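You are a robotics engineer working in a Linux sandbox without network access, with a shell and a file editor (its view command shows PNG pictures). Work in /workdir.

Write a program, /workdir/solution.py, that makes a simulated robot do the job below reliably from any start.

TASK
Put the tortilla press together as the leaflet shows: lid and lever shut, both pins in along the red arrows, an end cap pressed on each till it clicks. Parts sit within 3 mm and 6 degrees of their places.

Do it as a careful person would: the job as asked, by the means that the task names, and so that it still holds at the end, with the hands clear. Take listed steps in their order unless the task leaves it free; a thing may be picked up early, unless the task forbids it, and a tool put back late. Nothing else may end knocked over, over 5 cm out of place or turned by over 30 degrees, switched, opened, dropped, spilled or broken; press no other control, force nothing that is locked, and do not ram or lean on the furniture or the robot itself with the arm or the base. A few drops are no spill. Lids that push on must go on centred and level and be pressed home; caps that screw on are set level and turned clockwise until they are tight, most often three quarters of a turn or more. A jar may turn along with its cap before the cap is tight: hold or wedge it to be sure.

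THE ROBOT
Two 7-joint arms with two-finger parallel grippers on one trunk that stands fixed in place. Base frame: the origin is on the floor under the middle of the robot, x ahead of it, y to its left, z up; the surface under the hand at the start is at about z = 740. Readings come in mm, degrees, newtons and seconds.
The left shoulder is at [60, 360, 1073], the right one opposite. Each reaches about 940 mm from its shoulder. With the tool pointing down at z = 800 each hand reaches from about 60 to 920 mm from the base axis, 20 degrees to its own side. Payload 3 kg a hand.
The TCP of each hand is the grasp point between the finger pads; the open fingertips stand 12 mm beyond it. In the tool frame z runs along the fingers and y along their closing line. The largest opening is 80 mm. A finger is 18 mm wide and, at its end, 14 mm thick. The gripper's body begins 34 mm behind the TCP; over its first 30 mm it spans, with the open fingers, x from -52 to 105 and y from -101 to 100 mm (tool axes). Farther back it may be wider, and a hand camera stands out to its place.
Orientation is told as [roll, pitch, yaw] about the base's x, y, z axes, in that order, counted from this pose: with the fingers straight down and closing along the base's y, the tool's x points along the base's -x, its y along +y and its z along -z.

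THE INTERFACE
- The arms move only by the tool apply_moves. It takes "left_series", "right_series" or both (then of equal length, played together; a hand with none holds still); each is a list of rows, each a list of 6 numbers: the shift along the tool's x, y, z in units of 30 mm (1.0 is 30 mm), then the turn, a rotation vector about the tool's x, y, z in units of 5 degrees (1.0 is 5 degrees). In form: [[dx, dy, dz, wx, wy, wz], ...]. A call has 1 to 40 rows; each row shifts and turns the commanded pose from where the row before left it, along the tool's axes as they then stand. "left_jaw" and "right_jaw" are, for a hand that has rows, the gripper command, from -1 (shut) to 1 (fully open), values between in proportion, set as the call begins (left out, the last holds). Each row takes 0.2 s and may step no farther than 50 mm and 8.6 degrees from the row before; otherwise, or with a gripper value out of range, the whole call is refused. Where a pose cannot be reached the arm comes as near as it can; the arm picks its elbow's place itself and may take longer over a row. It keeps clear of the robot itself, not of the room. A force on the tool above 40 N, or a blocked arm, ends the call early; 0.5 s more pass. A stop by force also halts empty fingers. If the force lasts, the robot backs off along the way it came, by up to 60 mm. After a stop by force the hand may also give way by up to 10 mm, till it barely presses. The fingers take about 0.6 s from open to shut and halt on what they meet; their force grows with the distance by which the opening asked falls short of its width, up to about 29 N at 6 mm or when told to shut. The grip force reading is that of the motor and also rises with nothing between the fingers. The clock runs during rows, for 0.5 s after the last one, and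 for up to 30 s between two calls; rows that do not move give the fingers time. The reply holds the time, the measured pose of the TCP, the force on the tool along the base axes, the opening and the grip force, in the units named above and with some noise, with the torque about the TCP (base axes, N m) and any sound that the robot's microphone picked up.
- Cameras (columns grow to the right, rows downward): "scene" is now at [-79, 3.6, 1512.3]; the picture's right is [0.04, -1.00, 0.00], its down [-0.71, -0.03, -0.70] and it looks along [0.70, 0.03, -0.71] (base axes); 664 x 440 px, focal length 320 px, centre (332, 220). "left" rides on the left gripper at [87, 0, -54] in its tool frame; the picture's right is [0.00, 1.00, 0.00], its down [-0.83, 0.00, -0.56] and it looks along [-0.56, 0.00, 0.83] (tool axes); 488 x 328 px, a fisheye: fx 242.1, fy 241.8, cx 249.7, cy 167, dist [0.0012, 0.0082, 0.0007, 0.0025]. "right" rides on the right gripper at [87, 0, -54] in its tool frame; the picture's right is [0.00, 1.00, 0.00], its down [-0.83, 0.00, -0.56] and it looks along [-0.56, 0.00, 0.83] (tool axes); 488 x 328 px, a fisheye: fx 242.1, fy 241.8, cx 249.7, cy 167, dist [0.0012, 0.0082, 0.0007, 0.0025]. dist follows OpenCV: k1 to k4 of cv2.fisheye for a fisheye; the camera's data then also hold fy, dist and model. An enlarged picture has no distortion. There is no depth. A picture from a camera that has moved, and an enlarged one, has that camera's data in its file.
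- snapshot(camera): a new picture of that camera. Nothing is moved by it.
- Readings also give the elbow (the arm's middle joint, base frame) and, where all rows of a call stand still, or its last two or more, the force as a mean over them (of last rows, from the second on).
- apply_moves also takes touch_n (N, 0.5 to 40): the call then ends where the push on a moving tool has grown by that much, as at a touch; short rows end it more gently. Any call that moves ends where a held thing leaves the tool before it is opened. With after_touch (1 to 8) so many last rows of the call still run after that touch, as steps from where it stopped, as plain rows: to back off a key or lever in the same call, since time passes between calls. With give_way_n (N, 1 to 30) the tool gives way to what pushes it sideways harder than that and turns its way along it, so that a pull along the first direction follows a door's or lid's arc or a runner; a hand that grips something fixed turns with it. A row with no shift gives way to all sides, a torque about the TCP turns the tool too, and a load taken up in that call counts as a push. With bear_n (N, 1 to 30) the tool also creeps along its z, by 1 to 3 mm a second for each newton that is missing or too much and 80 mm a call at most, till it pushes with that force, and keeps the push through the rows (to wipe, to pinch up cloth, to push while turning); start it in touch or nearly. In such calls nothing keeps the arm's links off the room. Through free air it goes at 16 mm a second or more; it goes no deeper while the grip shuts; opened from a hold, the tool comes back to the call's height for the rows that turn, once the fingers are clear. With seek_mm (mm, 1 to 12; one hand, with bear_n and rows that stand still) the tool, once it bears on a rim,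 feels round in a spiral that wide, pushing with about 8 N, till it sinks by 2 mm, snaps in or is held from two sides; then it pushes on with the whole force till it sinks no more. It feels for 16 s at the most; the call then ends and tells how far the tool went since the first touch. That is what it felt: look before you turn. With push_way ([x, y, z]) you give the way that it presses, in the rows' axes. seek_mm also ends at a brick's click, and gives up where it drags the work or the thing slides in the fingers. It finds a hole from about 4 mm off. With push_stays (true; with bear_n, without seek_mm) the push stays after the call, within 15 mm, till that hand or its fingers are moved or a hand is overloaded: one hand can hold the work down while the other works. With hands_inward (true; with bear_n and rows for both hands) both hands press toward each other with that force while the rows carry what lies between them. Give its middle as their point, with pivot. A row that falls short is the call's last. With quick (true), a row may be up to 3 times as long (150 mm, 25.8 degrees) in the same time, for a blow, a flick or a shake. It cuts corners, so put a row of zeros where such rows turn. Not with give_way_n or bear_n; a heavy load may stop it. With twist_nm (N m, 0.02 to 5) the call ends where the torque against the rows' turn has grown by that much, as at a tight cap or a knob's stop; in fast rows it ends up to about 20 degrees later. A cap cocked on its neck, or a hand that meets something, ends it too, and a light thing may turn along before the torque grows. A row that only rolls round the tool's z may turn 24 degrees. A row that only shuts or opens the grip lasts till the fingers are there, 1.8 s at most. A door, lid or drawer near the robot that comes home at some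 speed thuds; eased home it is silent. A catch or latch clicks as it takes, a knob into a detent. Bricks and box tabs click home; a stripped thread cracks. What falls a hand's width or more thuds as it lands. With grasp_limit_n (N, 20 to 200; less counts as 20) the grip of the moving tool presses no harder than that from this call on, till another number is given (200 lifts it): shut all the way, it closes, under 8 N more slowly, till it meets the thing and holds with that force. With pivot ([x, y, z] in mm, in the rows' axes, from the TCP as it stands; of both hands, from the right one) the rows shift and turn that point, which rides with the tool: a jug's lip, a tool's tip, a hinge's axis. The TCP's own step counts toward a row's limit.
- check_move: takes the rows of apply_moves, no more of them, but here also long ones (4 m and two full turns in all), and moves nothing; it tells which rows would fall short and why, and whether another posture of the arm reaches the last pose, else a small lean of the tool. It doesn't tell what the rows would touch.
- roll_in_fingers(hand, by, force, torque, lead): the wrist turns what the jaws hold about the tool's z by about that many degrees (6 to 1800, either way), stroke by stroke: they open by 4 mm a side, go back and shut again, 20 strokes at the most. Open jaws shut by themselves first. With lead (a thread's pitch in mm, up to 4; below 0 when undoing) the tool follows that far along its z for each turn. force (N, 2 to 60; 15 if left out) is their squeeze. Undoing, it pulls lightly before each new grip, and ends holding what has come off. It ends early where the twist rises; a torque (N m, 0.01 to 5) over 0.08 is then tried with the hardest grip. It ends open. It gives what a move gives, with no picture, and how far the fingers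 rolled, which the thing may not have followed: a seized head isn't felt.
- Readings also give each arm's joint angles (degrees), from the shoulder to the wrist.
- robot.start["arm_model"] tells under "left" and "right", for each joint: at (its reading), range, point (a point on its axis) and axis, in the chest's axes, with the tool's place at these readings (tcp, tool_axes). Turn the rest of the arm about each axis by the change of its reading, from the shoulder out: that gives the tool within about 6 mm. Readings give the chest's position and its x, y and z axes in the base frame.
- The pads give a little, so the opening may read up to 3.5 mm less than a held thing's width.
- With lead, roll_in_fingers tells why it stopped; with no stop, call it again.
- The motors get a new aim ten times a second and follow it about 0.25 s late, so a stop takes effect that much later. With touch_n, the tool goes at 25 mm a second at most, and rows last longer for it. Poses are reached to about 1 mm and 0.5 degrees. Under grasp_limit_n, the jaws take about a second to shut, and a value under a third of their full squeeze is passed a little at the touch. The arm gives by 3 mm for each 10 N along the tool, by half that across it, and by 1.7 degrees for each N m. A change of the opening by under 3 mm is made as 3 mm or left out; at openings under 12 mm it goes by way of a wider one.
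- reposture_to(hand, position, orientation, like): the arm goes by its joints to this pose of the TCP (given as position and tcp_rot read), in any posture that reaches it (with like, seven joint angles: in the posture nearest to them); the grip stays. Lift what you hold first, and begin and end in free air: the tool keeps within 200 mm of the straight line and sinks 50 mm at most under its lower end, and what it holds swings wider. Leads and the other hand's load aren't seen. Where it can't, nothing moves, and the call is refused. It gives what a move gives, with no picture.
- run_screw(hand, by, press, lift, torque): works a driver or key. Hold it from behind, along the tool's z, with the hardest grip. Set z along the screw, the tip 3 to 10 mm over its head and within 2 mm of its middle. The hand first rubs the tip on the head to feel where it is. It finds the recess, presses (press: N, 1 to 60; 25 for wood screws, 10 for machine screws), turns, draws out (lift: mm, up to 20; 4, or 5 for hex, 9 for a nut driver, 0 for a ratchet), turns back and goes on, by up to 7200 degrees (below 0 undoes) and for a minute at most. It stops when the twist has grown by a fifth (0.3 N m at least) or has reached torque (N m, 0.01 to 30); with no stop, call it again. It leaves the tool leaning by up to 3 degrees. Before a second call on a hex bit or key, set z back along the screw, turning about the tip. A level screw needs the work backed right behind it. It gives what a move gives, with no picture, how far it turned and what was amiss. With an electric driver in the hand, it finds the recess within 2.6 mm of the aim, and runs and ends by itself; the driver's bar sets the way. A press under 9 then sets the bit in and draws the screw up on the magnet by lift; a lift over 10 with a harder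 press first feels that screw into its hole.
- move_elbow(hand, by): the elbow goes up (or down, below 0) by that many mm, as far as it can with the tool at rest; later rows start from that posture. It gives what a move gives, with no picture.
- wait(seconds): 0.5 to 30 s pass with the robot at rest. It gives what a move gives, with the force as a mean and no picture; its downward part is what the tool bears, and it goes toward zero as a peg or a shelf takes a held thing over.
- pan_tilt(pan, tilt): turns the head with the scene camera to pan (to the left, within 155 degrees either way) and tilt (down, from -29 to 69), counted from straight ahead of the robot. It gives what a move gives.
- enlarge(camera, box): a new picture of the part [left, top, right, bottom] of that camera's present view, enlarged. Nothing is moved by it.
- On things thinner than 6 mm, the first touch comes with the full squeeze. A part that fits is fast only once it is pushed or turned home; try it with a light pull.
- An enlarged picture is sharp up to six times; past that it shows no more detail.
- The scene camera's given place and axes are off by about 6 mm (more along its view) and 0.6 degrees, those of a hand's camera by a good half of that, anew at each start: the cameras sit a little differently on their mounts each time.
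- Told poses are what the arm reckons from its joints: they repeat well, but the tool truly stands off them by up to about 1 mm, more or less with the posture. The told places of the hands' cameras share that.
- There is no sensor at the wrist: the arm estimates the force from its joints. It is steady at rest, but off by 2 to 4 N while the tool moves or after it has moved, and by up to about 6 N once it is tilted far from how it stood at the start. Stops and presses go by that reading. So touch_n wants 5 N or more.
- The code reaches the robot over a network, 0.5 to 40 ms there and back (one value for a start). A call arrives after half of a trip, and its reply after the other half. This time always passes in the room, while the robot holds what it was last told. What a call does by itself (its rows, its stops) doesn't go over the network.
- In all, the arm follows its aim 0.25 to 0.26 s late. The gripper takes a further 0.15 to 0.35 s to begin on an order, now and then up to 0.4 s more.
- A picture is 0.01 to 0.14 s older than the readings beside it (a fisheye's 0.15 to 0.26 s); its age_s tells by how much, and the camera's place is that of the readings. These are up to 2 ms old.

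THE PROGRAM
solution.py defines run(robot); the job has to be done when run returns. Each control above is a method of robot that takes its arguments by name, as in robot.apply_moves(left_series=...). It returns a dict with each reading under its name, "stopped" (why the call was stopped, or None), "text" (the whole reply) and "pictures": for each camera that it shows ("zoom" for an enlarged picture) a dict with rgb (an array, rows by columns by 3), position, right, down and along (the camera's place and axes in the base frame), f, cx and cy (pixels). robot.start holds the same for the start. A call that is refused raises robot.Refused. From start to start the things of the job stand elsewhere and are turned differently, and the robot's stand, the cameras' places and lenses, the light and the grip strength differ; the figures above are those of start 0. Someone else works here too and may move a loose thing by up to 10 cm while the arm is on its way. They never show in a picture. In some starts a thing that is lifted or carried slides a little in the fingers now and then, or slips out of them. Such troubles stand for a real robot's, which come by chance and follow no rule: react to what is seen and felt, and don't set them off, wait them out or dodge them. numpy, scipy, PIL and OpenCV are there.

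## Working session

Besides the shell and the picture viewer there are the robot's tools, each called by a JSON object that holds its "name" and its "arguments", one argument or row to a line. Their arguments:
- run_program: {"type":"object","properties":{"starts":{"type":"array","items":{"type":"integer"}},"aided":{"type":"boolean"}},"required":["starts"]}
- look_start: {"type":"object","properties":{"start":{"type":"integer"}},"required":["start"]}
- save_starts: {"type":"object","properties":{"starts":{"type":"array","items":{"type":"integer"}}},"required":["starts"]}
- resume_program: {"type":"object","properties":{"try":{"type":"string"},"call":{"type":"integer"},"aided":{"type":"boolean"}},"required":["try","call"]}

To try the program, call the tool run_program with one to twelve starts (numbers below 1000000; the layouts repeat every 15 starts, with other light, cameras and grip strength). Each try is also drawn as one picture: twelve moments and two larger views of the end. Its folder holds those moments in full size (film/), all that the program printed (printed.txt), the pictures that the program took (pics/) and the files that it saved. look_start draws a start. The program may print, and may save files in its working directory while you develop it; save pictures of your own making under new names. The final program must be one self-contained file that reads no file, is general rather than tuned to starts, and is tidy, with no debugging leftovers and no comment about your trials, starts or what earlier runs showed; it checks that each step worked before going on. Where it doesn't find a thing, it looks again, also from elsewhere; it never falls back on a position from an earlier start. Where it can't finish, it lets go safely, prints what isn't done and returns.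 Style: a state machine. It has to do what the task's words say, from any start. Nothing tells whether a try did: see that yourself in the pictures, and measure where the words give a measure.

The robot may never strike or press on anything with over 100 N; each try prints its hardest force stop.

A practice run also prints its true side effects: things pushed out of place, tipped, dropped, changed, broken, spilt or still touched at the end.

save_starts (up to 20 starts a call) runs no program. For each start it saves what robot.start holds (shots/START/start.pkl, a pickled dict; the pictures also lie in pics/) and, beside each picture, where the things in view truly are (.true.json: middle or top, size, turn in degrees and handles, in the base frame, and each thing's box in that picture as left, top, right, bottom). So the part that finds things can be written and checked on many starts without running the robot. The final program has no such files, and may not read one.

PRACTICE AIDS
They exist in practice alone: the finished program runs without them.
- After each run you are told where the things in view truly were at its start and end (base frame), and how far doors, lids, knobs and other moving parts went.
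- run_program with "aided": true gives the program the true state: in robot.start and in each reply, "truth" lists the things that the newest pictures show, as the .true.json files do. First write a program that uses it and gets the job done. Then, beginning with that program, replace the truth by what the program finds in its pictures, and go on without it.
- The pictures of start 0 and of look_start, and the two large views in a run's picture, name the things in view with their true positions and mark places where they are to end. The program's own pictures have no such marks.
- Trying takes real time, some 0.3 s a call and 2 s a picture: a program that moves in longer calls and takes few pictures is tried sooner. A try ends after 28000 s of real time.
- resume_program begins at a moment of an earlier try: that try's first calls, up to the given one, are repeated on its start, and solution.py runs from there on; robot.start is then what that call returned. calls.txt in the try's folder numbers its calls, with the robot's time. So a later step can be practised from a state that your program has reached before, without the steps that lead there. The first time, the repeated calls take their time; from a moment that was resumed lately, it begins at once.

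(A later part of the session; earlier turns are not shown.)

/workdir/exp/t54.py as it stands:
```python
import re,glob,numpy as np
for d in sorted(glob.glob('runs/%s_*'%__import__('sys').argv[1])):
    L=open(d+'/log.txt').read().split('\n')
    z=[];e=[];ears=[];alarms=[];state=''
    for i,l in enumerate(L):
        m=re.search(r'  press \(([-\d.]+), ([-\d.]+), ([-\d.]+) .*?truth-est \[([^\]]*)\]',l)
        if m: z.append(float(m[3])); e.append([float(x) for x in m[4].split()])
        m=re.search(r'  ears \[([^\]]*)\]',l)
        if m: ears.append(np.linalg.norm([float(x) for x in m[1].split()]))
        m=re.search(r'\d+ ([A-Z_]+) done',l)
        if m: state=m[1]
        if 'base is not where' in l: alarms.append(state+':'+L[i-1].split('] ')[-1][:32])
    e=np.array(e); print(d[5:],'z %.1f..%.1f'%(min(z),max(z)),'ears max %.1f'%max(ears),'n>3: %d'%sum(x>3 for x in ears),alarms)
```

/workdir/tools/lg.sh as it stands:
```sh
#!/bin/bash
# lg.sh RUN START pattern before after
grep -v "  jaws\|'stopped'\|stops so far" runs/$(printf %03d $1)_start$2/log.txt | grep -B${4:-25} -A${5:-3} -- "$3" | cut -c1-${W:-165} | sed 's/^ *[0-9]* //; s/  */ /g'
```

{"name": "run_program", "arguments": {
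  "starts": [126,127,128,129,130,131,132,133,134,135,136,137],
  "aided": true
}}

```text
start 126: the program ran to its end; ended at 867 s after 563 calls; force stops 0; side effects: none; picture: runs/044_start126/film.png
truly, at the start (base frame, mm): press base middle [808.0, 80.0, 776.0], turned -44.0 degrees; press lid middle [881.0, 397.0, 753.0], turned 71.0 degrees; press lever middle [795.0, -360.0, 756.0], turned -55.0 degrees; hinge pin middle [740.0, -129.0, 770.0], turned 6.0 degrees; hinge pin middle [810.0, -122.0, 770.0], turned 6.0 degrees; end cap middle [685.0, 375.0, 769.0], turned 163.0 degrees; end cap middle [668.0, 317.0, 769.0], turned 163.0 degrees; cap rest middle [677.0, 346.0, 751.0], turned -107.0 degrees; pin rest middle [775.0, -128.0, 755.0], turned -84.0 degrees; lever rest middle [827.0, -270.0, 751.0], turned -105.0 degrees
truly, at the end (base frame, mm): press base middle [718.0, 61.0, 776.0], turned -99.0 degrees; press lid middle [734.0, 58.0, 781.0], turned -98.0 degrees; press lever middle [720.0, 61.0, 808.0], turned -99.0 degrees; hinge pin middle [816.0, 46.0, 782.0], turned -9.0 degrees; hinge pin middle [621.0, 76.0, 800.0], turned -9.0 degrees; end cap middle [626.0, 109.0, 800.0], turned -9.0 degrees; end cap middle [821.0, 79.0, 782.0], turned 171.0 degrees; cap rest middle [676.0, 346.0, 751.0], turned -106.0 degrees
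Setback: the base is not where it was seen.
The lid lies 0.1 mm and the lever 0.5 mm off the middle.
The press is put together.

start 127: the program ran to its end; ended at 817 s after 530 calls; force stops 0; side effects: none; picture: runs/044_start127/film.png
truly, at the start (base frame, mm): press base middle [691.0, 65.0, 776.0], turned 90.0 degrees; press lid middle [787.0, 381.0, 753.0], turned -63.0 degrees; press lever middle [570.0, -357.0, 756.0], turned 26.0 degrees; hinge pin middle [660.0, -152.0, 770.0], turned 27.0 degrees; hinge pin middle [722.0, -119.0, 770.0], turned 27.0 degrees; end cap middle [610.0, 379.0, 769.0], turned 178.0 degrees; end cap middle [608.0, 319.0, 769.0], turned 178.0 degrees; lever rest middle [661.0, -312.0, 751.0], turned -112.0 degrees; cap rest middle [610.0, 349.0, 751.0], turned -92.0 degrees; pin rest middle [691.0, -138.0, 755.0], turned -62.0 degrees
truly, at the end (base frame, mm): press base middle [666.0, 61.0, 776.0], turned -100.0 degrees; press lid middle [681.0, 59.0, 781.0], turned -100.0 degrees; press lever middle [667.0, 60.0, 808.0], turned -100.0 degrees; hinge pin middle [569.0, 78.0, 800.0], turned -10.0 degrees; hinge pin middle [764.0, 44.0, 782.0], turned -10.0 degrees; end cap middle [574.0, 110.0, 800.0], turned 170.0 degrees; end cap middle [769.0, 77.0, 782.0], turned 170.0 degrees; cap rest middle [610.0, 349.0, 751.0], turned -92.0 degrees; lever rest middle [661.0, -312.0, 751.0], turned -112.0 degrees
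Setback: the base is not where it was seen.
The lid lies 0.7 mm and the lever 0.4 mm off the middle.
The press is put together.

start 128: the program ran to its end; ended at 892 s after 574 calls; force stops 0; side effects: none; picture: runs/044_start128/film.png
truly, at the start (base frame, mm): press base middle [708.0, 105.0, 776.0], turned -88.0 degrees; press lid middle [817.0, 413.0, 753.0], turned 65.0 degrees; press lever middle [824.0, -191.0, 756.0], turned 172.0 degrees; hinge pin middle [675.0, -180.0, 770.0], turned 32.0 degrees; hinge pin middle [734.0, -142.0, 770.0], turned 32.0 degrees; end cap middle [612.0, 296.0, 769.0], turned -175.0 degrees; end cap middle [617.0, 237.0, 769.0], turned -175.0 degrees; cap rest middle [615.0, 267.0, 751.0], turned -85.0 degrees; pin rest middle [705.0, -163.0, 755.0], turned -58.0 degrees; lever rest middle [733.0, -305.0, 751.0], turned -102.0 degrees
truly, at the end (base frame, mm): press base middle [647.0, 98.0, 776.0], turned -99.0 degrees; press lid middle [662.0, 95.0, 781.0], turned -99.0 degrees; press lever middle [648.0, 97.0, 808.0], turned -99.0 degrees; hinge pin middle [549.0, 114.0, 800.0], turned -9.0 degrees; hinge pin middle [745.0, 82.0, 782.0], turned -9.0 degrees; end cap middle [554.0, 146.0, 800.0], turned 172.0 degrees; end cap middle [750.0, 115.0, 782.0], turned 171.0 degrees; cap rest middle [615.0, 267.0, 751.0], turned -85.0 degrees; lever rest middle [733.0, -305.0, 751.0], turned -102.0 degrees
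Setback: the lever had to be laid down elsewhere first.
The lid lies 0.4 mm and the lever 0.3 mm off the middle.
The press is put together.

start 129: the program ran to its end; ended at 922 s after 582 calls; force stops 1, the hardest at 40 N; side effects: none; picture: runs/044_start129/film.png
truly, at the start (base frame, mm): press base middle [696.0, 95.0, 776.0], turned -59.0 degrees; press lid middle [772.0, 374.0, 753.0], turned 137.0 degrees; press lever middle [874.0, -268.0, 762.0], turned 13.0 degrees; hinge pin middle [668.0, -92.0, 770.0], turned -6.0 degrees; hinge pin middle [737.0, -99.0, 770.0], turned -6.0 degrees; end cap middle [591.0, 343.0, 769.0], turned 176.0 degrees; end cap middle [587.0, 283.0, 769.0], turned 176.0 degrees; cap rest middle [590.0, 313.0, 751.0], turned -94.0 degrees; pin rest middle [702.0, -98.0, 755.0], turned -96.0 degrees; lever rest middle [809.0, -276.0, 751.0], turned -57.0 degrees
truly, at the end (base frame, mm): press base middle [646.0, 130.0, 776.0], turned -62.0 degrees; press lid middle [660.0, 136.0, 781.0], turned -62.0 degrees; press lever middle [647.0, 130.0, 808.0], turned -62.0 degrees; hinge pin middle [733.0, 176.0, 782.0], turned -152.0 degrees; hinge pin middle [558.0, 84.0, 800.0], turned 28.0 degrees; end cap middle [542.0, 114.0, 800.0], turned -153.0 degrees; end cap middle [718.0, 205.0, 782.0], turned -153.0 degrees; cap rest middle [588.0, 313.0, 751.0], turned -93.0 degrees
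Setback: the base is not where it was seen.
Setback: the left arm was stopped: stopped in row 3 (left hand): the force on the tool passed its limit at 40 N (the readings are from after the stop); the commanded pose is now the measured one.
The lid lies 0.9 mm and the lever 0.9 mm off the middle.
The press is put together.

start 130: the program ran to its end; ended at 781 s after 515 calls; force stops 0; side effects: none; picture: runs/044_start130/film.png
truly, at the start (base frame, mm): press base middle [727.0, 59.0, 776.0], turned 88.0 degrees; press lid middle [811.0, 302.0, 753.0], turned -87.0 degrees; press lever middle [712.0, -249.0, 762.0], turned -82.0 degrees; hinge pin middle [654.0, -121.0, 770.0], turned 9.0 degrees; hinge pin middle [723.0, -110.0, 770.0], turned 9.0 degrees; end cap middle [650.0, 334.0, 769.0], turned 161.0 degrees; end cap middle [631.0, 277.0, 769.0], turned 161.0 degrees; lever rest middle [718.0, -280.0, 751.0], turned -64.0 degrees; pin rest middle [689.0, -118.0, 755.0], turned -81.0 degrees; cap rest middle [642.0, 305.0, 751.0], turned -109.0 degrees
truly, at the end (base frame, mm): press base middle [664.0, 78.0, 776.0], turned -110.0 degrees; press lid middle [678.0, 73.0, 781.0], turned -109.0 degrees; press lever middle [665.0, 78.0, 808.0], turned -110.0 degrees; hinge pin middle [571.0, 111.0, 800.0], turned -20.0 degrees; hinge pin middle [757.0, 45.0, 782.0], turned -20.0 degrees; end cap middle [582.0, 142.0, 800.0], turned -19.0 degrees; end cap middle [768.0, 76.0, 782.0], turned 160.0 degrees; cap rest middle [640.0, 306.0, 751.0], turned -109.0 degrees
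The lid lies 0.2 mm and the lever 0.1 mm off the middle.
The press is put together.

start 131: the program ran to its end; ended at 1040 s after 677 calls; force stops 0; side effects: none; picture: runs/044_start131/film.png
truly, at the start (base frame, mm): press base middle [724.0, 104.0, 776.0], turned -101.0 degrees; press lid middle [791.0, 362.0, 753.0], turned 93.0 degrees; press lever middle [789.0, -313.0, 765.0], turned -13.0 degrees; hinge pin middle [712.0, -98.0, 770.0], turned -8.0 degrees; hinge pin middle [782.0, -107.0, 770.0], turned -8.0 degrees; end cap middle [589.0, 351.0, 769.0], turned -178.0 degrees; end cap middle [591.0, 291.0, 769.0], turned -178.0 degrees; cap rest middle [591.0, 321.0, 751.0], turned -88.0 degrees; lever rest middle [783.0, -265.0, 751.0], turned -64.0 degrees; pin rest middle [746.0, -105.0, 755.0], turned -98.0 degrees
truly, at the end (base frame, mm): press base middle [657.0, 113.0, 776.0], turned -118.0 degrees; press lid middle [671.0, 106.0, 781.0], turned -117.0 degrees; press lever middle [658.0, 113.0, 808.0], turned -118.0 degrees; hinge pin middle [745.0, 68.0, 782.0], turned -28.0 degrees; hinge pin middle [569.0, 160.0, 800.0], turned -28.0 degrees; end cap middle [585.0, 189.0, 800.0], turned 152.0 degrees; end cap middle [760.0, 97.0, 782.0], turned -28.0 degrees; cap rest middle [590.0, 321.0, 751.0], turned -89.0 degrees; yellow tin middle [650.0, -780.0, 749.0], turned -84.0 degrees
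Setback: the lid does not go between the ears.
Setback: the lever is -0.7 mm out, 3.4 mm aside and 0.6 degrees off.
The lid lies 0.0 mm and the lever 0.4 mm off the middle.
The press is put together.

start 132: the program ran to its end; ended at 1010 s after 646 calls; force stops 0; side effects: none; picture: runs/044_start132/film.png
truly, at the start (base frame, mm): press base middle [699.0, 27.0, 776.0], turned 136.0 degrees; press lid middle [826.0, 324.0, 753.0], turned 122.0 degrees; press lever middle [919.0, -179.0, 756.0], turned 20.0 degrees; hinge pin middle [711.0, -190.0, 770.0], turned 1.0 degrees; hinge pin middle [781.0, -188.0, 770.0], turned 1.0 degrees; end cap middle [631.0, 292.0, 769.0], turned 176.0 degrees; end cap middle [627.0, 232.0, 769.0], turned 176.0 degrees; cap rest middle [629.0, 262.0, 751.0], turned -94.0 degrees; pin rest middle [746.0, -192.0, 755.0], turned -89.0 degrees; lever rest middle [800.0, -311.0, 751.0], turned -92.0 degrees
truly, at the end (base frame, mm): press base middle [666.0, 60.0, 776.0], turned -109.0 degrees; press lid middle [681.0, 56.0, 781.0], turned -109.0 degrees; press lever middle [668.0, 61.0, 808.0], turned -109.0 degrees; hinge pin middle [760.0, 29.0, 782.0], turned -19.0 degrees; hinge pin middle [572.0, 93.0, 800.0], turned -19.0 degrees; end cap middle [583.0, 124.0, 800.0], turned 161.0 degrees; end cap middle [770.0, 60.0, 782.0], turned -19.0 degrees; cap rest middle [628.0, 262.0, 751.0], turned -94.0 degrees; blue salsa cup middle [369.0, 820.0, 763.0], turned 90.0 degrees
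Setback: the lever had to be laid down elsewhere first.
Setback: the lever does not go between the ears.
The lid lies 0.0 mm and the lever 0.4 mm off the middle.
The press is put together.

start 133: the program ran to its end; ended at 930 s after 579 calls; force stops 0; side effects: none; picture: runs/044_start133/film.png
truly, at the start (base frame, mm): press base middle [756.0, 116.0, 776.0], turned 91.0 degrees; press lid middle [792.0, 332.0, 753.0], turned -120.0 degrees; press lever middle [746.0, -267.0, 762.0], turned 58.0 degrees; hinge pin middle [724.0, -33.0, 770.0], turned -25.0 degrees; hinge pin middle [787.0, -63.0, 770.0], turned -25.0 degrees; end cap middle [589.0, 347.0, 769.0], turned -161.0 degrees; end cap middle [609.0, 290.0, 769.0], turned -161.0 degrees; cap rest middle [600.0, 319.0, 751.0], turned -71.0 degrees; lever rest middle [716.0, -220.0, 751.0], turned -63.0 degrees; pin rest middle [754.0, -50.0, 755.0], turned -115.0 degrees
truly, at the end (base frame, mm): press base middle [628.0, 135.0, 776.0], turned -120.0 degrees; press lid middle [641.0, 127.0, 781.0], turned -120.0 degrees; press lever middle [628.0, 133.0, 808.0], turned -120.0 degrees; hinge pin middle [713.0, 85.0, 782.0], turned -30.0 degrees; hinge pin middle [542.0, 184.0, 800.0], turned -30.0 degrees; end cap middle [559.0, 213.0, 800.0], turned 150.0 degrees; end cap middle [730.0, 114.0, 782.0], turned 150.0 degrees; cap rest middle [600.0, 319.0, 751.0], turned -71.0 degrees; yellow tin middle [650.0, -730.0, 749.0], turned -84.0 degrees
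Setback: the lid slipped out of the left hand.
Setback: the lid had to be laid down elsewhere first.
The lid lies 0.1 mm and the lever 1.4 mm off the middle.
The press is put together.

start 134: the program ran to its end; ended at 933 s after 566 calls; force stops 0; side effects: none; picture: runs/044_start134/film.png
truly, at the start (base frame, mm): press base middle [777.0, 219.0, 776.0], turned -67.0 degrees; press lid middle [786.0, 519.0, 753.0], turned 163.0 degrees; press lever middle [728.0, -235.0, 762.0], turned -152.0 degrees; hinge pin middle [720.0, 36.0, 770.0], turned -2.0 degrees; hinge pin middle [790.0, 34.0, 770.0], turned -2.0 degrees; end cap middle [583.0, 310.0, 769.0], turned 165.0 degrees; end cap middle [567.0, 252.0, 769.0], turned 165.0 degrees; cap rest middle [576.0, 281.0, 751.0], turned -105.0 degrees; lever rest middle [803.0, -174.0, 751.0], turned -70.0 degrees; pin rest middle [754.0, 33.0, 755.0], turned -92.0 degrees
truly, at the end (base frame, mm): press base middle [666.0, 151.0, 776.0], turned -89.0 degrees; press lid middle [681.0, 151.0, 781.0], turned -89.0 degrees; press lever middle [667.0, 152.0, 808.0], turned -89.0 degrees; hinge pin middle [765.0, 154.0, 782.0], turned 1.0 degrees; hinge pin middle [567.0, 150.0, 800.0], turned 1.0 degrees; end cap middle [566.0, 183.0, 800.0], turned -179.0 degrees; end cap middle [764.0, 187.0, 782.0], turned 1.0 degrees; cap rest middle [575.0, 281.0, 751.0], turned -106.0 degrees; yellow tin middle [650.0, -730.0, 749.0], turned -84.0 degrees
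Setback: there is no place for the base where the hands can work.
Setback: the base is not where it was seen.
Setback: the base had to be moved again.
The lid lies 0.1 mm and the lever 0.6 mm off the middle.
The press is put together.

start 135: the program ran to its end; ended at 971 s after 622 calls; force stops 0; side effects: none; picture: runs/044_start135/film.png
truly, at the start (base frame, mm): press base middle [773.0, 83.0, 776.0], turned -74.0 degrees; press lid middle [771.0, 356.0, 753.0], turned -139.0 degrees; press lever middle [581.0, -324.0, 756.0], turned -156.0 degrees; hinge pin middle [780.0, -113.0, 770.0], turned 17.0 degrees; hinge pin middle [847.0, -92.0, 770.0], turned 17.0 degrees; end cap middle [575.0, 327.0, 769.0], turned 169.0 degrees; end cap middle [563.0, 268.0, 769.0], turned 169.0 degrees; lever rest middle [667.0, -282.0, 751.0], turned -123.0 degrees; cap rest middle [569.0, 298.0, 751.0], turned -101.0 degrees; pin rest middle [814.0, -105.0, 755.0], turned -73.0 degrees
truly, at the end (base frame, mm): press base middle [664.0, 60.0, 776.0], turned -100.0 degrees; press lid middle [680.0, 58.0, 781.0], turned -100.0 degrees; press lever middle [666.0, 61.0, 808.0], turned -100.0 degrees; hinge pin middle [762.0, 44.0, 782.0], turned -10.0 degrees; hinge pin middle [567.0, 76.0, 800.0], turned -10.0 degrees; end cap middle [572.0, 109.0, 800.0], turned -10.0 degrees; end cap middle [768.0, 76.0, 782.0], turned -7.0 degrees; cap rest middle [569.0, 298.0, 751.0], turned -101.0 degrees; lever rest middle [666.0, -283.0, 751.0], turned -122.0 degrees
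Setback: the lid had to be laid down elsewhere first.
Setback: the base is not where it was seen.
The lid lies 0.4 mm and the lever 0.1 mm off the middle.
The press is put together.

start 136: the program ran to its end; ended at 894 s after 561 calls; force stops 0; side effects: none; picture: runs/044_start136/film.png
truly, at the start (base frame, mm): press base middle [695.0, 24.0, 776.0], turned 93.0 degrees; press lid middle [830.0, 322.0, 753.0], turned 38.0 degrees; press lever middle [839.0, -282.0, 762.0], turned 115.0 degrees; hinge pin middle [740.0, -150.0, 770.0], turned -3.0 degrees; hinge pin middle [809.0, -154.0, 770.0], turned -3.0 degrees; end cap middle [649.0, 369.0, 769.0], turned 159.0 degrees; end cap middle [627.0, 313.0, 769.0], turned 159.0 degrees; lever rest middle [743.0, -269.0, 751.0], turned -98.0 degrees; pin rest middle [774.0, -155.0, 755.0], turned -93.0 degrees; cap rest middle [639.0, 341.0, 751.0], turned -111.0 degrees
truly, at the end (base frame, mm): press base middle [666.0, 42.0, 776.0], turned -109.0 degrees; press lid middle [681.0, 38.0, 781.0], turned -109.0 degrees; press lever middle [667.0, 42.0, 808.0], turned -109.0 degrees; hinge pin middle [760.0, 10.0, 782.0], turned -19.0 degrees; hinge pin middle [573.0, 75.0, 800.0], turned -19.0 degrees; end cap middle [584.0, 106.0, 800.0], turned 161.0 degrees; end cap middle [771.0, 41.0, 782.0], turned 161.0 degrees; cap rest middle [637.0, 342.0, 751.0], turned -111.0 degrees
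Setback: the lever had to be laid down elsewhere first.
The lid lies 0.0 mm and the lever 0.5 mm off the middle.
The press is put together.

start 137: the program ran to its end; ended at 845 s after 527 calls; force stops 0; side effects: none; picture: runs/044_start137/film.png
truly, at the start (base frame, mm): press base middle [727.0, 147.0, 776.0], turned 0.0 degrees; press lid middle [764.0, 426.0, 753.0], turned 88.0 degrees; press lever middle [678.0, -259.0, 760.0], turned 104.0 degrees; hinge pin middle [610.0, -33.0, 770.0], turned -2.0 degrees; hinge pin middle [680.0, -35.0, 770.0], turned -2.0 degrees; end cap middle [596.0, 389.0, 769.0], turned 164.0 degrees; end cap middle [579.0, 331.0, 769.0], turned 164.0 degrees; cap rest middle [588.0, 360.0, 751.0], turned -106.0 degrees; lever rest middle [663.0, -199.0, 751.0], turned -109.0 degrees; pin rest middle [644.0, -37.0, 755.0], turned -92.0 degrees; leaflet middle [1029.0, 213.0, 873.0], turned -93.0 degrees
truly, at the end (base frame, mm): press base middle [667.0, 115.0, 776.0], turned -100.0 degrees; press lid middle [682.0, 113.0, 781.0], turned -100.0 degrees; press lever middle [668.0, 115.0, 808.0], turned -100.0 degrees; hinge pin middle [569.0, 131.0, 800.0], turned -10.0 degrees; hinge pin middle [764.0, 99.0, 782.0], turned -10.0 degrees; end cap middle [575.0, 164.0, 800.0], turned -9.0 degrees; end cap middle [770.0, 132.0, 782.0], turned -9.0 degrees; cap rest middle [586.0, 361.0, 751.0], turned -106.0 degrees; yellow tin middle [650.0, -730.0, 749.0], turned -84.0 degrees
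The lid lies 0.5 mm and the lever 0.4 mm off the middle.
The press is put together.
```

```bash
cd /workdir && python3 exp/t54.py 044 | grep -v "\[\]"; W=135 tools/lg.sh 44 129 "left arm was stopped" 9 1; echo ==131; W=135 tools/lg.sh 44 131 "does not go between" 70 0 | grep -v "fit v"; W=135 tools/lg.sh 44 131 "mm aside and" 34 0 | grep -v "fit v"
```

```text
044_start126 z 738.0..740.6 ears max 2.7 n>3: 0 ['SET_DOWN:BASE 0.37 129mm d(0.8,0.0)']
044_start127 z 737.9..740.6 ears max 1.5 n>3: 0 ['SET_DOWN:BASE 0.35 112mm d(1.6,0.0)']
044_start129 z 739.7..740.5 ears max 1.2 n>3: 0 ['MOVE_BASE:BASE 0.12 848mm d(0.8,0.4)']
044_start134 z 739.8..740.7 ears max 2.4 n>3: 0 ['MOVE_BASE:BASE 0.03 826mm d(0.2,0.1)']
044_start135 z 736.4..744.7 ears max 2.1 n>3: 0 ['SET_DOWN:BASE 0.32 105mm d(1.8,0.0)']
 fit v[22] BASE 0.76 845mm d(1.2,0.0)
 fit v[22] BASE 0.77 845mm d(0.1,0.0)
 press (648.3, 130.5, 740.4 | 0.0, 0.0, -61.5) truth-est [-0.4 -1. -0.4]
 feel left (560.1, 82.5, 836.4 | -180.0, -0.0, 28.5) e [-0.6 0.7 0.2] F [ 0.85 -1.68 1.15]
 fit v[23] BASE 0.75 836mm d(0.6,0.0)
 fit v[23] BASE 0.76 842mm d(0.2,0.0)
 press (647.8, 130.4, 739.8 | 0.0, 0.0, -61.5) truth-est [ 0. -1. 0.2]
 feel left (559.6, 82.5, 825.8 | -180.0, -0.0, 28.5) e [-0.2 -0.2 -0.1] F [ 0.51 -0.87 0.37]
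 feel left (559.6, 82.5, 805.8 | -180.0, -0.0, 28.5) e [-0.1 0. 0.4] F [ 1.26 -3.56 0.49]
>> Setback: the left arm was stopped: stopped in row 3 (left hand): the force on the tool passed its limit at 40 N (the readings 
RECOVER done 0 call 106 MB 207
==131
 feel left (626.8, 123.1, 807.2 | 180.0, 0.0, -10.8) e [ 0.5 -0.1 0.5] F [0.26 0.44 1.73]
 travel left (580.4, 143.0, 967.1 | 180.0, 0.0, 157.4) e [-0.3 0.2 1.1]
 press (654.3, 113.9, 741.5 | 0.6, -0.1, -118.5) truth-est [ 2.9 -1.7 -1.5]
PLAN done 0 call 87 MB 194
FETCH done 0 call 87 MB 194
 travel left (584.1, 143.2, 961.3 | 180.0, 0.0, 157.5) e [-0.4 -0. -0.4]
 press (657.4, 112.7, 738.8 | 0.6, -0.1, -118.5) truth-est [-0.2 -0.4 1.2]
 travel left (730.0, 364.8, 915.3 | -180.0, 0.0, -179.6) e [0.4 0.2 0.5]
 travel left (799.6, 424.0, 915.3 | 180.0, 0.0, 80.3) e [ 0.1 -0.8 0.9]
 at lid (804.8, 364.0, 740.8 | 0.1, 0.2, 92.6) truth-est [ 0.7 -1.4 -0.9]
 travel left (765.0, 362.5, 857.9 | -179.8, -0.1, -177.4) e [0.1 0.1 0.1]
 at lid (805.1, 363.6, 741.4 | 0.3, -0.1, 92.6) truth-est [ 0.3 -1. -1.5]
 feel left (765.4, 361.7, 798.7 | 179.9, -0.3, -177.4) e [-0.1 0.2 0.4] F [0.97 0.38 1.16]
 at lid (805.1, 363.7, 741.6 | 0.2, -0.1, 92.6) truth-est [ 0.3 -1. -1.6]
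 feel left (765.3, 361.8, 788.7 | 179.9, -0.2, -177.4) e [ 0.2 0.3 -0.5] F [-0.34 -0.26 0.37]
 feel left (765.3, 361.8, 768.7 | 179.9, -0.2, -177.4) e [0.2 1.1 0.7] F [-1.39 0. 0.21]
 feel left (765.1, 362.7, 794.0 | -180.0, -0.4, -177.4) e [ 0.3 -0.5 -0.1] F [ 0.7 0.65 -3.87]
SET_DOWN done 0 call 119 MB 194
 travel left (691.1, 93.7, 863.0 | 180.0, -0.7, -28.5) e [-1.1 -0.2 -1.8]
 load (-0.1, -0.2, 0.2 | -0.4, 0.0, -0.2) lid truth-est [-0.8 -0.7 -2.3] basez 738.8
 ears [-0.4 0.4 0.5]
 feel left (692.4, 94.3, 822.8 | 179.8, -1.0, -28.4) e [-0.1 -0.2 -0.2] F [ 0.02 -0.62 -1.44]
 load (-0.1, -0.2, 0.2 | -0.4, 0.0, -0.2) lid truth-est [-1.4 -1.3 -3.1] basez 739.3
 ears [-0.8 -0.1 0.5]
 feel left (692.4, 94.7, 792.7 | 179.8, -0.9, -28.4) touch e [ 0.8 -0.3 5.1] F [-0.1 -0.4 -1. ]
 load (-0.2, -0.3, 0.3 | -0.6, 0.1, -0.3) lid truth-est [-0.8 -1.1 -3.2] basez 739.2
 ears [-1.1 0.2 0.6]
 feel left (692.8, 94.8, 792.8 | 179.8, -1.1, -28.3) touch e [ 0.6 -0.4 5.3] F [-0.3 1. -2. ]
 load (-0.1, -0.3, 0.4 | -0.8, 0.0, -0.2) lid truth-est [-0.5 -0.9 -2.5] basez 739.3
 ears [-0.9 0.2 0.6]
 feel left (692.1, 93.7, 792.9 | 179.8, -1.4, -28.4) touch e [ 1. -0. 19.3] F [-0.2 0.9 0.2]
 load (-0.1, 1.8, -3.8 | 5.1, -0.2, -0.2) lid truth-est [-0.6 -1. -2.6] basez 739.4
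 ears [-0.1 0.1 0.1]
 load (-0.0, 1.8, -3.7 | 5.1, -0.2, -0.2) lid truth-est [-0.5 -1. -2.3] basez 738.9
 ears [-0.6 -1.1 0.4]
 load (-0.0, 1.9, -3.7 | 5.0, -0.2, -0.2) lid truth-est [-1. -0.8 -2.5] basez 739.1
 ears [-0.8 -0.8 0.6]
 feel left (692.9, 95.7, 793.0 | -180.0, 4.5, -28.4) touch e [-0.6 0.6 19.6] F [-0.6 0.4 -1.2]
>> Setback: the lid does not go between the ears.
 ears [0.3 0.7 0.1]
 load (0.4, 0.9, 0.1 | -1.5, -0.3, 0.1) lever truth-est [ 0.1 -0.6 2.9] basez 740.0
 ears [0.1 1.6 0.4]
 load (0.3, 0.9, 0.1 | -1.5, -0.4, 0.1) lever truth-est [-0.8 -1.2 2.6] basez 740.4
 ears [0.6 0.1 0.1]
 load (0.4, 0.8, 0.6 | -1.3, -0.3, 0.1) lever truth-est [-0.2 -1. 2. ] basez 740.0
 ears [0.2 1.1 0.2]
 load (0.4, 0.9, 0.3 | -1.7, -0.3, 0.1) lever truth-est [-0.4 -1.1 2.9] basez 740.2
 ears [0.4 0.6 0.1]
 feel right (617.0, 135.4, 807.4 | 179.7, 1.6, 152.3) touch e [ 0.9 0.6 21. ] F [ 1.5 -0.6 -0.2]
 load (0.9, 3.4, -0.9 | -1.5, 0.6, 0.4) lever truth-est [-1.7 -0.1 0.6] basez 740.1
 ears [0.6 0.3 0.2]
 load (0.9, 3.8, -1.7 | -1.3, 0.5, 0.5) lever truth-est [-2.6 -0.1 1.6] basez 740.2
 ears [0.4 0.4 0.1]
 feel right (614.3, 137.0, 808.9 | -179.4, 1.2, 151.9) e [-0.6 0.3 0.6] F [ 1.36 -0.72 5.51]
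CHECK done 3 call 468 MB 204
 travel right (562.2, 136.1, 937.7 | -180.0, 0.0, -172.6) e [ 0.2 0.5 -0.1]
 travel right (573.1, 170.4, 937.7 | -180.0, 0.0, 137.4) e [ 0.2 -0.2 -0.2]
 press (658.1, 114.0, 740.0 | -0.0, -0.0, -117.4) truth-est [-0.3 -1.5 -0. ] (-0.1, -0.1, 27.9 | -0.0, -0.0, 0.1)
 seated lever True (-0.4, -103.8, 60.3 | 0.1, -0.1, -0.6) [-0.7 3.4 0.6]
>> Setback: the lever is -0.7 mm out, 3.4 mm aside and 0.6 degrees off.
```

```bash
cd /workdir && echo ==132; W=135 tools/lg.sh 44 132 "does not go between" 80 0 | grep -v "fit v" ; echo ==134; W=135 tools/lg.sh 44 134 "no place for the base" 12 16 | grep -v "fit v"
```

```text
==132
 at lever (841.9, -71.8, 750.0 | -1.0, -7.9, 92.0) truth-est [-1.3 1.1 0.8]
 travel right (805.8, -86.4, 847.4 | -172.1, -1.0, 1.9) e [-0.1 -0.5 0.3]
 at lever (841.3, -72.2, 750.9 | -1.2, -7.1, 91.7) truth-est [-0.6 0.8 0.3]
 feel right (805.7, -77.7, 786.8 | -172.9, -1.2, 1.6) e [-1.2 -0.3 -0.6] F [-0.07 0.94 0.42]
 at lever (841.5, -72.8, 751.5 | -1.0, -5.2, 91.6) truth-est [-0.8 1.2 -0.8]
 feel right (806.1, -76.2, 777.8 | -174.8, -1.0, 1.6) e [-0. 0.2 0.1] F [ 0.18 -1.29 0.32]
 feel right (806.4, -74.4, 757.9 | -174.8, -1.0, 1.6) e [-0.3 0.3 0.1] F [ 0.04 -1.33 -0.09]
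 feel right (806.7, -74.8, 783.2 | -175.2, -0.8, 1.9) e [-0.4 0.1 -0.2] F [ 1.19 -1.49 -0.94]
SET_DOWN done 3 call 362 MB 191
 travel right (605.9, 81.0, 876.9 | 179.7, 0.3, 161.0) e [ 0.5 -0.1 0.8]
 load (0.2, 0.7, 0.2 | -0.2, -0.3, 0.1) lever truth-est [-1.3 0.9 -1.6] basez 740.3
 ears [ 0.2 -0.8 0.3]
 feel right (604.6, 80.8, 836.4 | 179.8, 0.3, 161.1) e [-0.7 0.3 -0.2] F [-0.03 0.2 0.61]
 load (1.0, 4.9, -3.5 | 0.9, 0.0, 0.5) lever truth-est [-4.9 2.9 0.6] basez 740.5
 ears [ 0.2 -0.4 -0. ]
 load (1.0, 4.9, -3.5 | 0.8, 0.1, 0.5) lever truth-est [-5.2 3.1 0.7] basez 740.2
 ears [ 0.6 -0.1 0.1]
 feel right (601.5, 82.1, 809.3 | -179.7, -0.7, 160.7) touch e [ 0.5 0.4 16.6] F [ 0.2 -1.9 -0.8]
 load (0.9, 4.3, -1.7 | -1.4, -0.2, 0.4) lever truth-est [-4.8 3.2 0.1] basez 740.3
 ears [ 0.5 -0. -0. ]
 load (1.0, 4.4, -1.7 | -1.6, 0.1, 0.6) lever truth-est [-5.2 2.1 -0. ] basez 740.3
 ears [ 0.2 -0.3 0.1]
 feel right (601.6, 82.4, 808.9 | -179.8, 1.7, 160.6) touch e [ 0.2 1.1 18.1] F [-0.2 -0.5 -0.5]
 load (-0.0, 0.2, 2.4 | -3.2, -0.2, 0.1) lever truth-est [-0.5 0.9 -2.5] basez 740.4
 ears [ 0.3 -0.5 -0.1]
 load (0.0, 0.4, 2.1 | -3.4, -0.0, 0.2) lever truth-est [-1.3 1. -0.8] basez 740.2
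 ears [0.3 0.2 0.2]
 load (0.0, 0.5, 2.0 | -3.3, 0.0, 0.1) lever truth-est [-0.8 1.2 -1.2] basez 740.5
 ears [ 0.3 -0.6 -0.1]
 feel right (604.2, 79.3, 806.1 | -179.8, 3.3, 161.1) touch e [-0.2 0.1 22.9] F [ 1. -0.1 -0.4]
 load (-0.1, 0.2, 4.2 | -5.2, -0.3, -0.0) lever truth-est [-1.2 1.4 -4.2] basez 740.1
 ears [ 0.3 -0.6 0. ]
 load (-0.2, 0.2, 4.1 | -4.8, -0.5, -0.1) lever truth-est [-0.9 1.5 -4.3] basez 740.3
 ears [ 0.3 -0.7 -0. ]
 feel right (605.1, 81.4, 804.9 | 179.6, 4.8, 161.3) touch e [ 0.5 1.1 19.4] F [ 0. -0.3 1.3]
>> Setback: the lever does not go between the ears.
==134
CALIBRATE done 0 call 56 MB 222
RESUME done 0 call 56 MB 222
 travel left (703.6, 232.1, 959.8 | -180.0, 0.0, 168.8) e [-0.2 0.2 0.6]
 press (777.6, 220.0, 739.9 | -0.0, 0.0, -67.0) truth-est [ 0.3 -0.6 0.1]
PLAN done 0 call 59 MB 222
MOVE_BASE done 0 call 59 MB 222
PLAN done 0 call 59 MB 222
MOVE_BASE done 0 call 59 MB 222
>> Setback: there is no place for the base where the hands can work.
RECOVER done 0 call 59 MB 222
SURVEY done 0 call 59 MB 222
CALIBRATE done 0 call 68 MB 232
RESUME done 0 call 68 MB 232
 travel left (703.6, 232.1, 959.8 | 180.0, 0.0, 168.8) e [ 0.6 0.9 -1.2]
 press (777.6, 219.6, 739.8 | -0.0, 0.0, -67.0) truth-est [ 0.3 -0.2 0.2]
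PLAN done 0 call 71 MB 232
MOVE_BASE done 0 call 71 MB 232
 travel left (685.2, 180.4, 895.8 | -180.0, 0.0, 23.0) e [ 0.1 0.3 -0.1]
 press (777.8, 219.9, 740.1 | -0.0, 0.0, -67.0) truth-est [ 0.1 -0.5 -0.1]
```

```bash
cd /workdir && ls && cat tools/opts.py && wc -l src/*.py && diff -r src src_044 && echo same; ls runs | tail -15
```

```text
data
exp
log.txt
pics
runs
shots
solution.py
src
src_020
src_025
src_026
src_037
src_044
start0
tools
v
RESTORE=None; DROPS=[]; SEED=0; STUCK=0; FAULTS=0
    11 src/00_head.py
    95 src/10_geom.py
   229 src/20_shapes.py
   288 src/30_vision.py
   332 src/40_world.py
   237 src/50_arm.py
   232 src/60_plan.py
   391 src/70_skills.py
   360 src/80_job.py
  2175 total
same
043_start123
043_start124
043_start125
044_start126
044_start127
044_start128
044_start129
044_start130
044_start131
044_start132
044_start133
044_start134
044_start135
044_start136
044_start137
```

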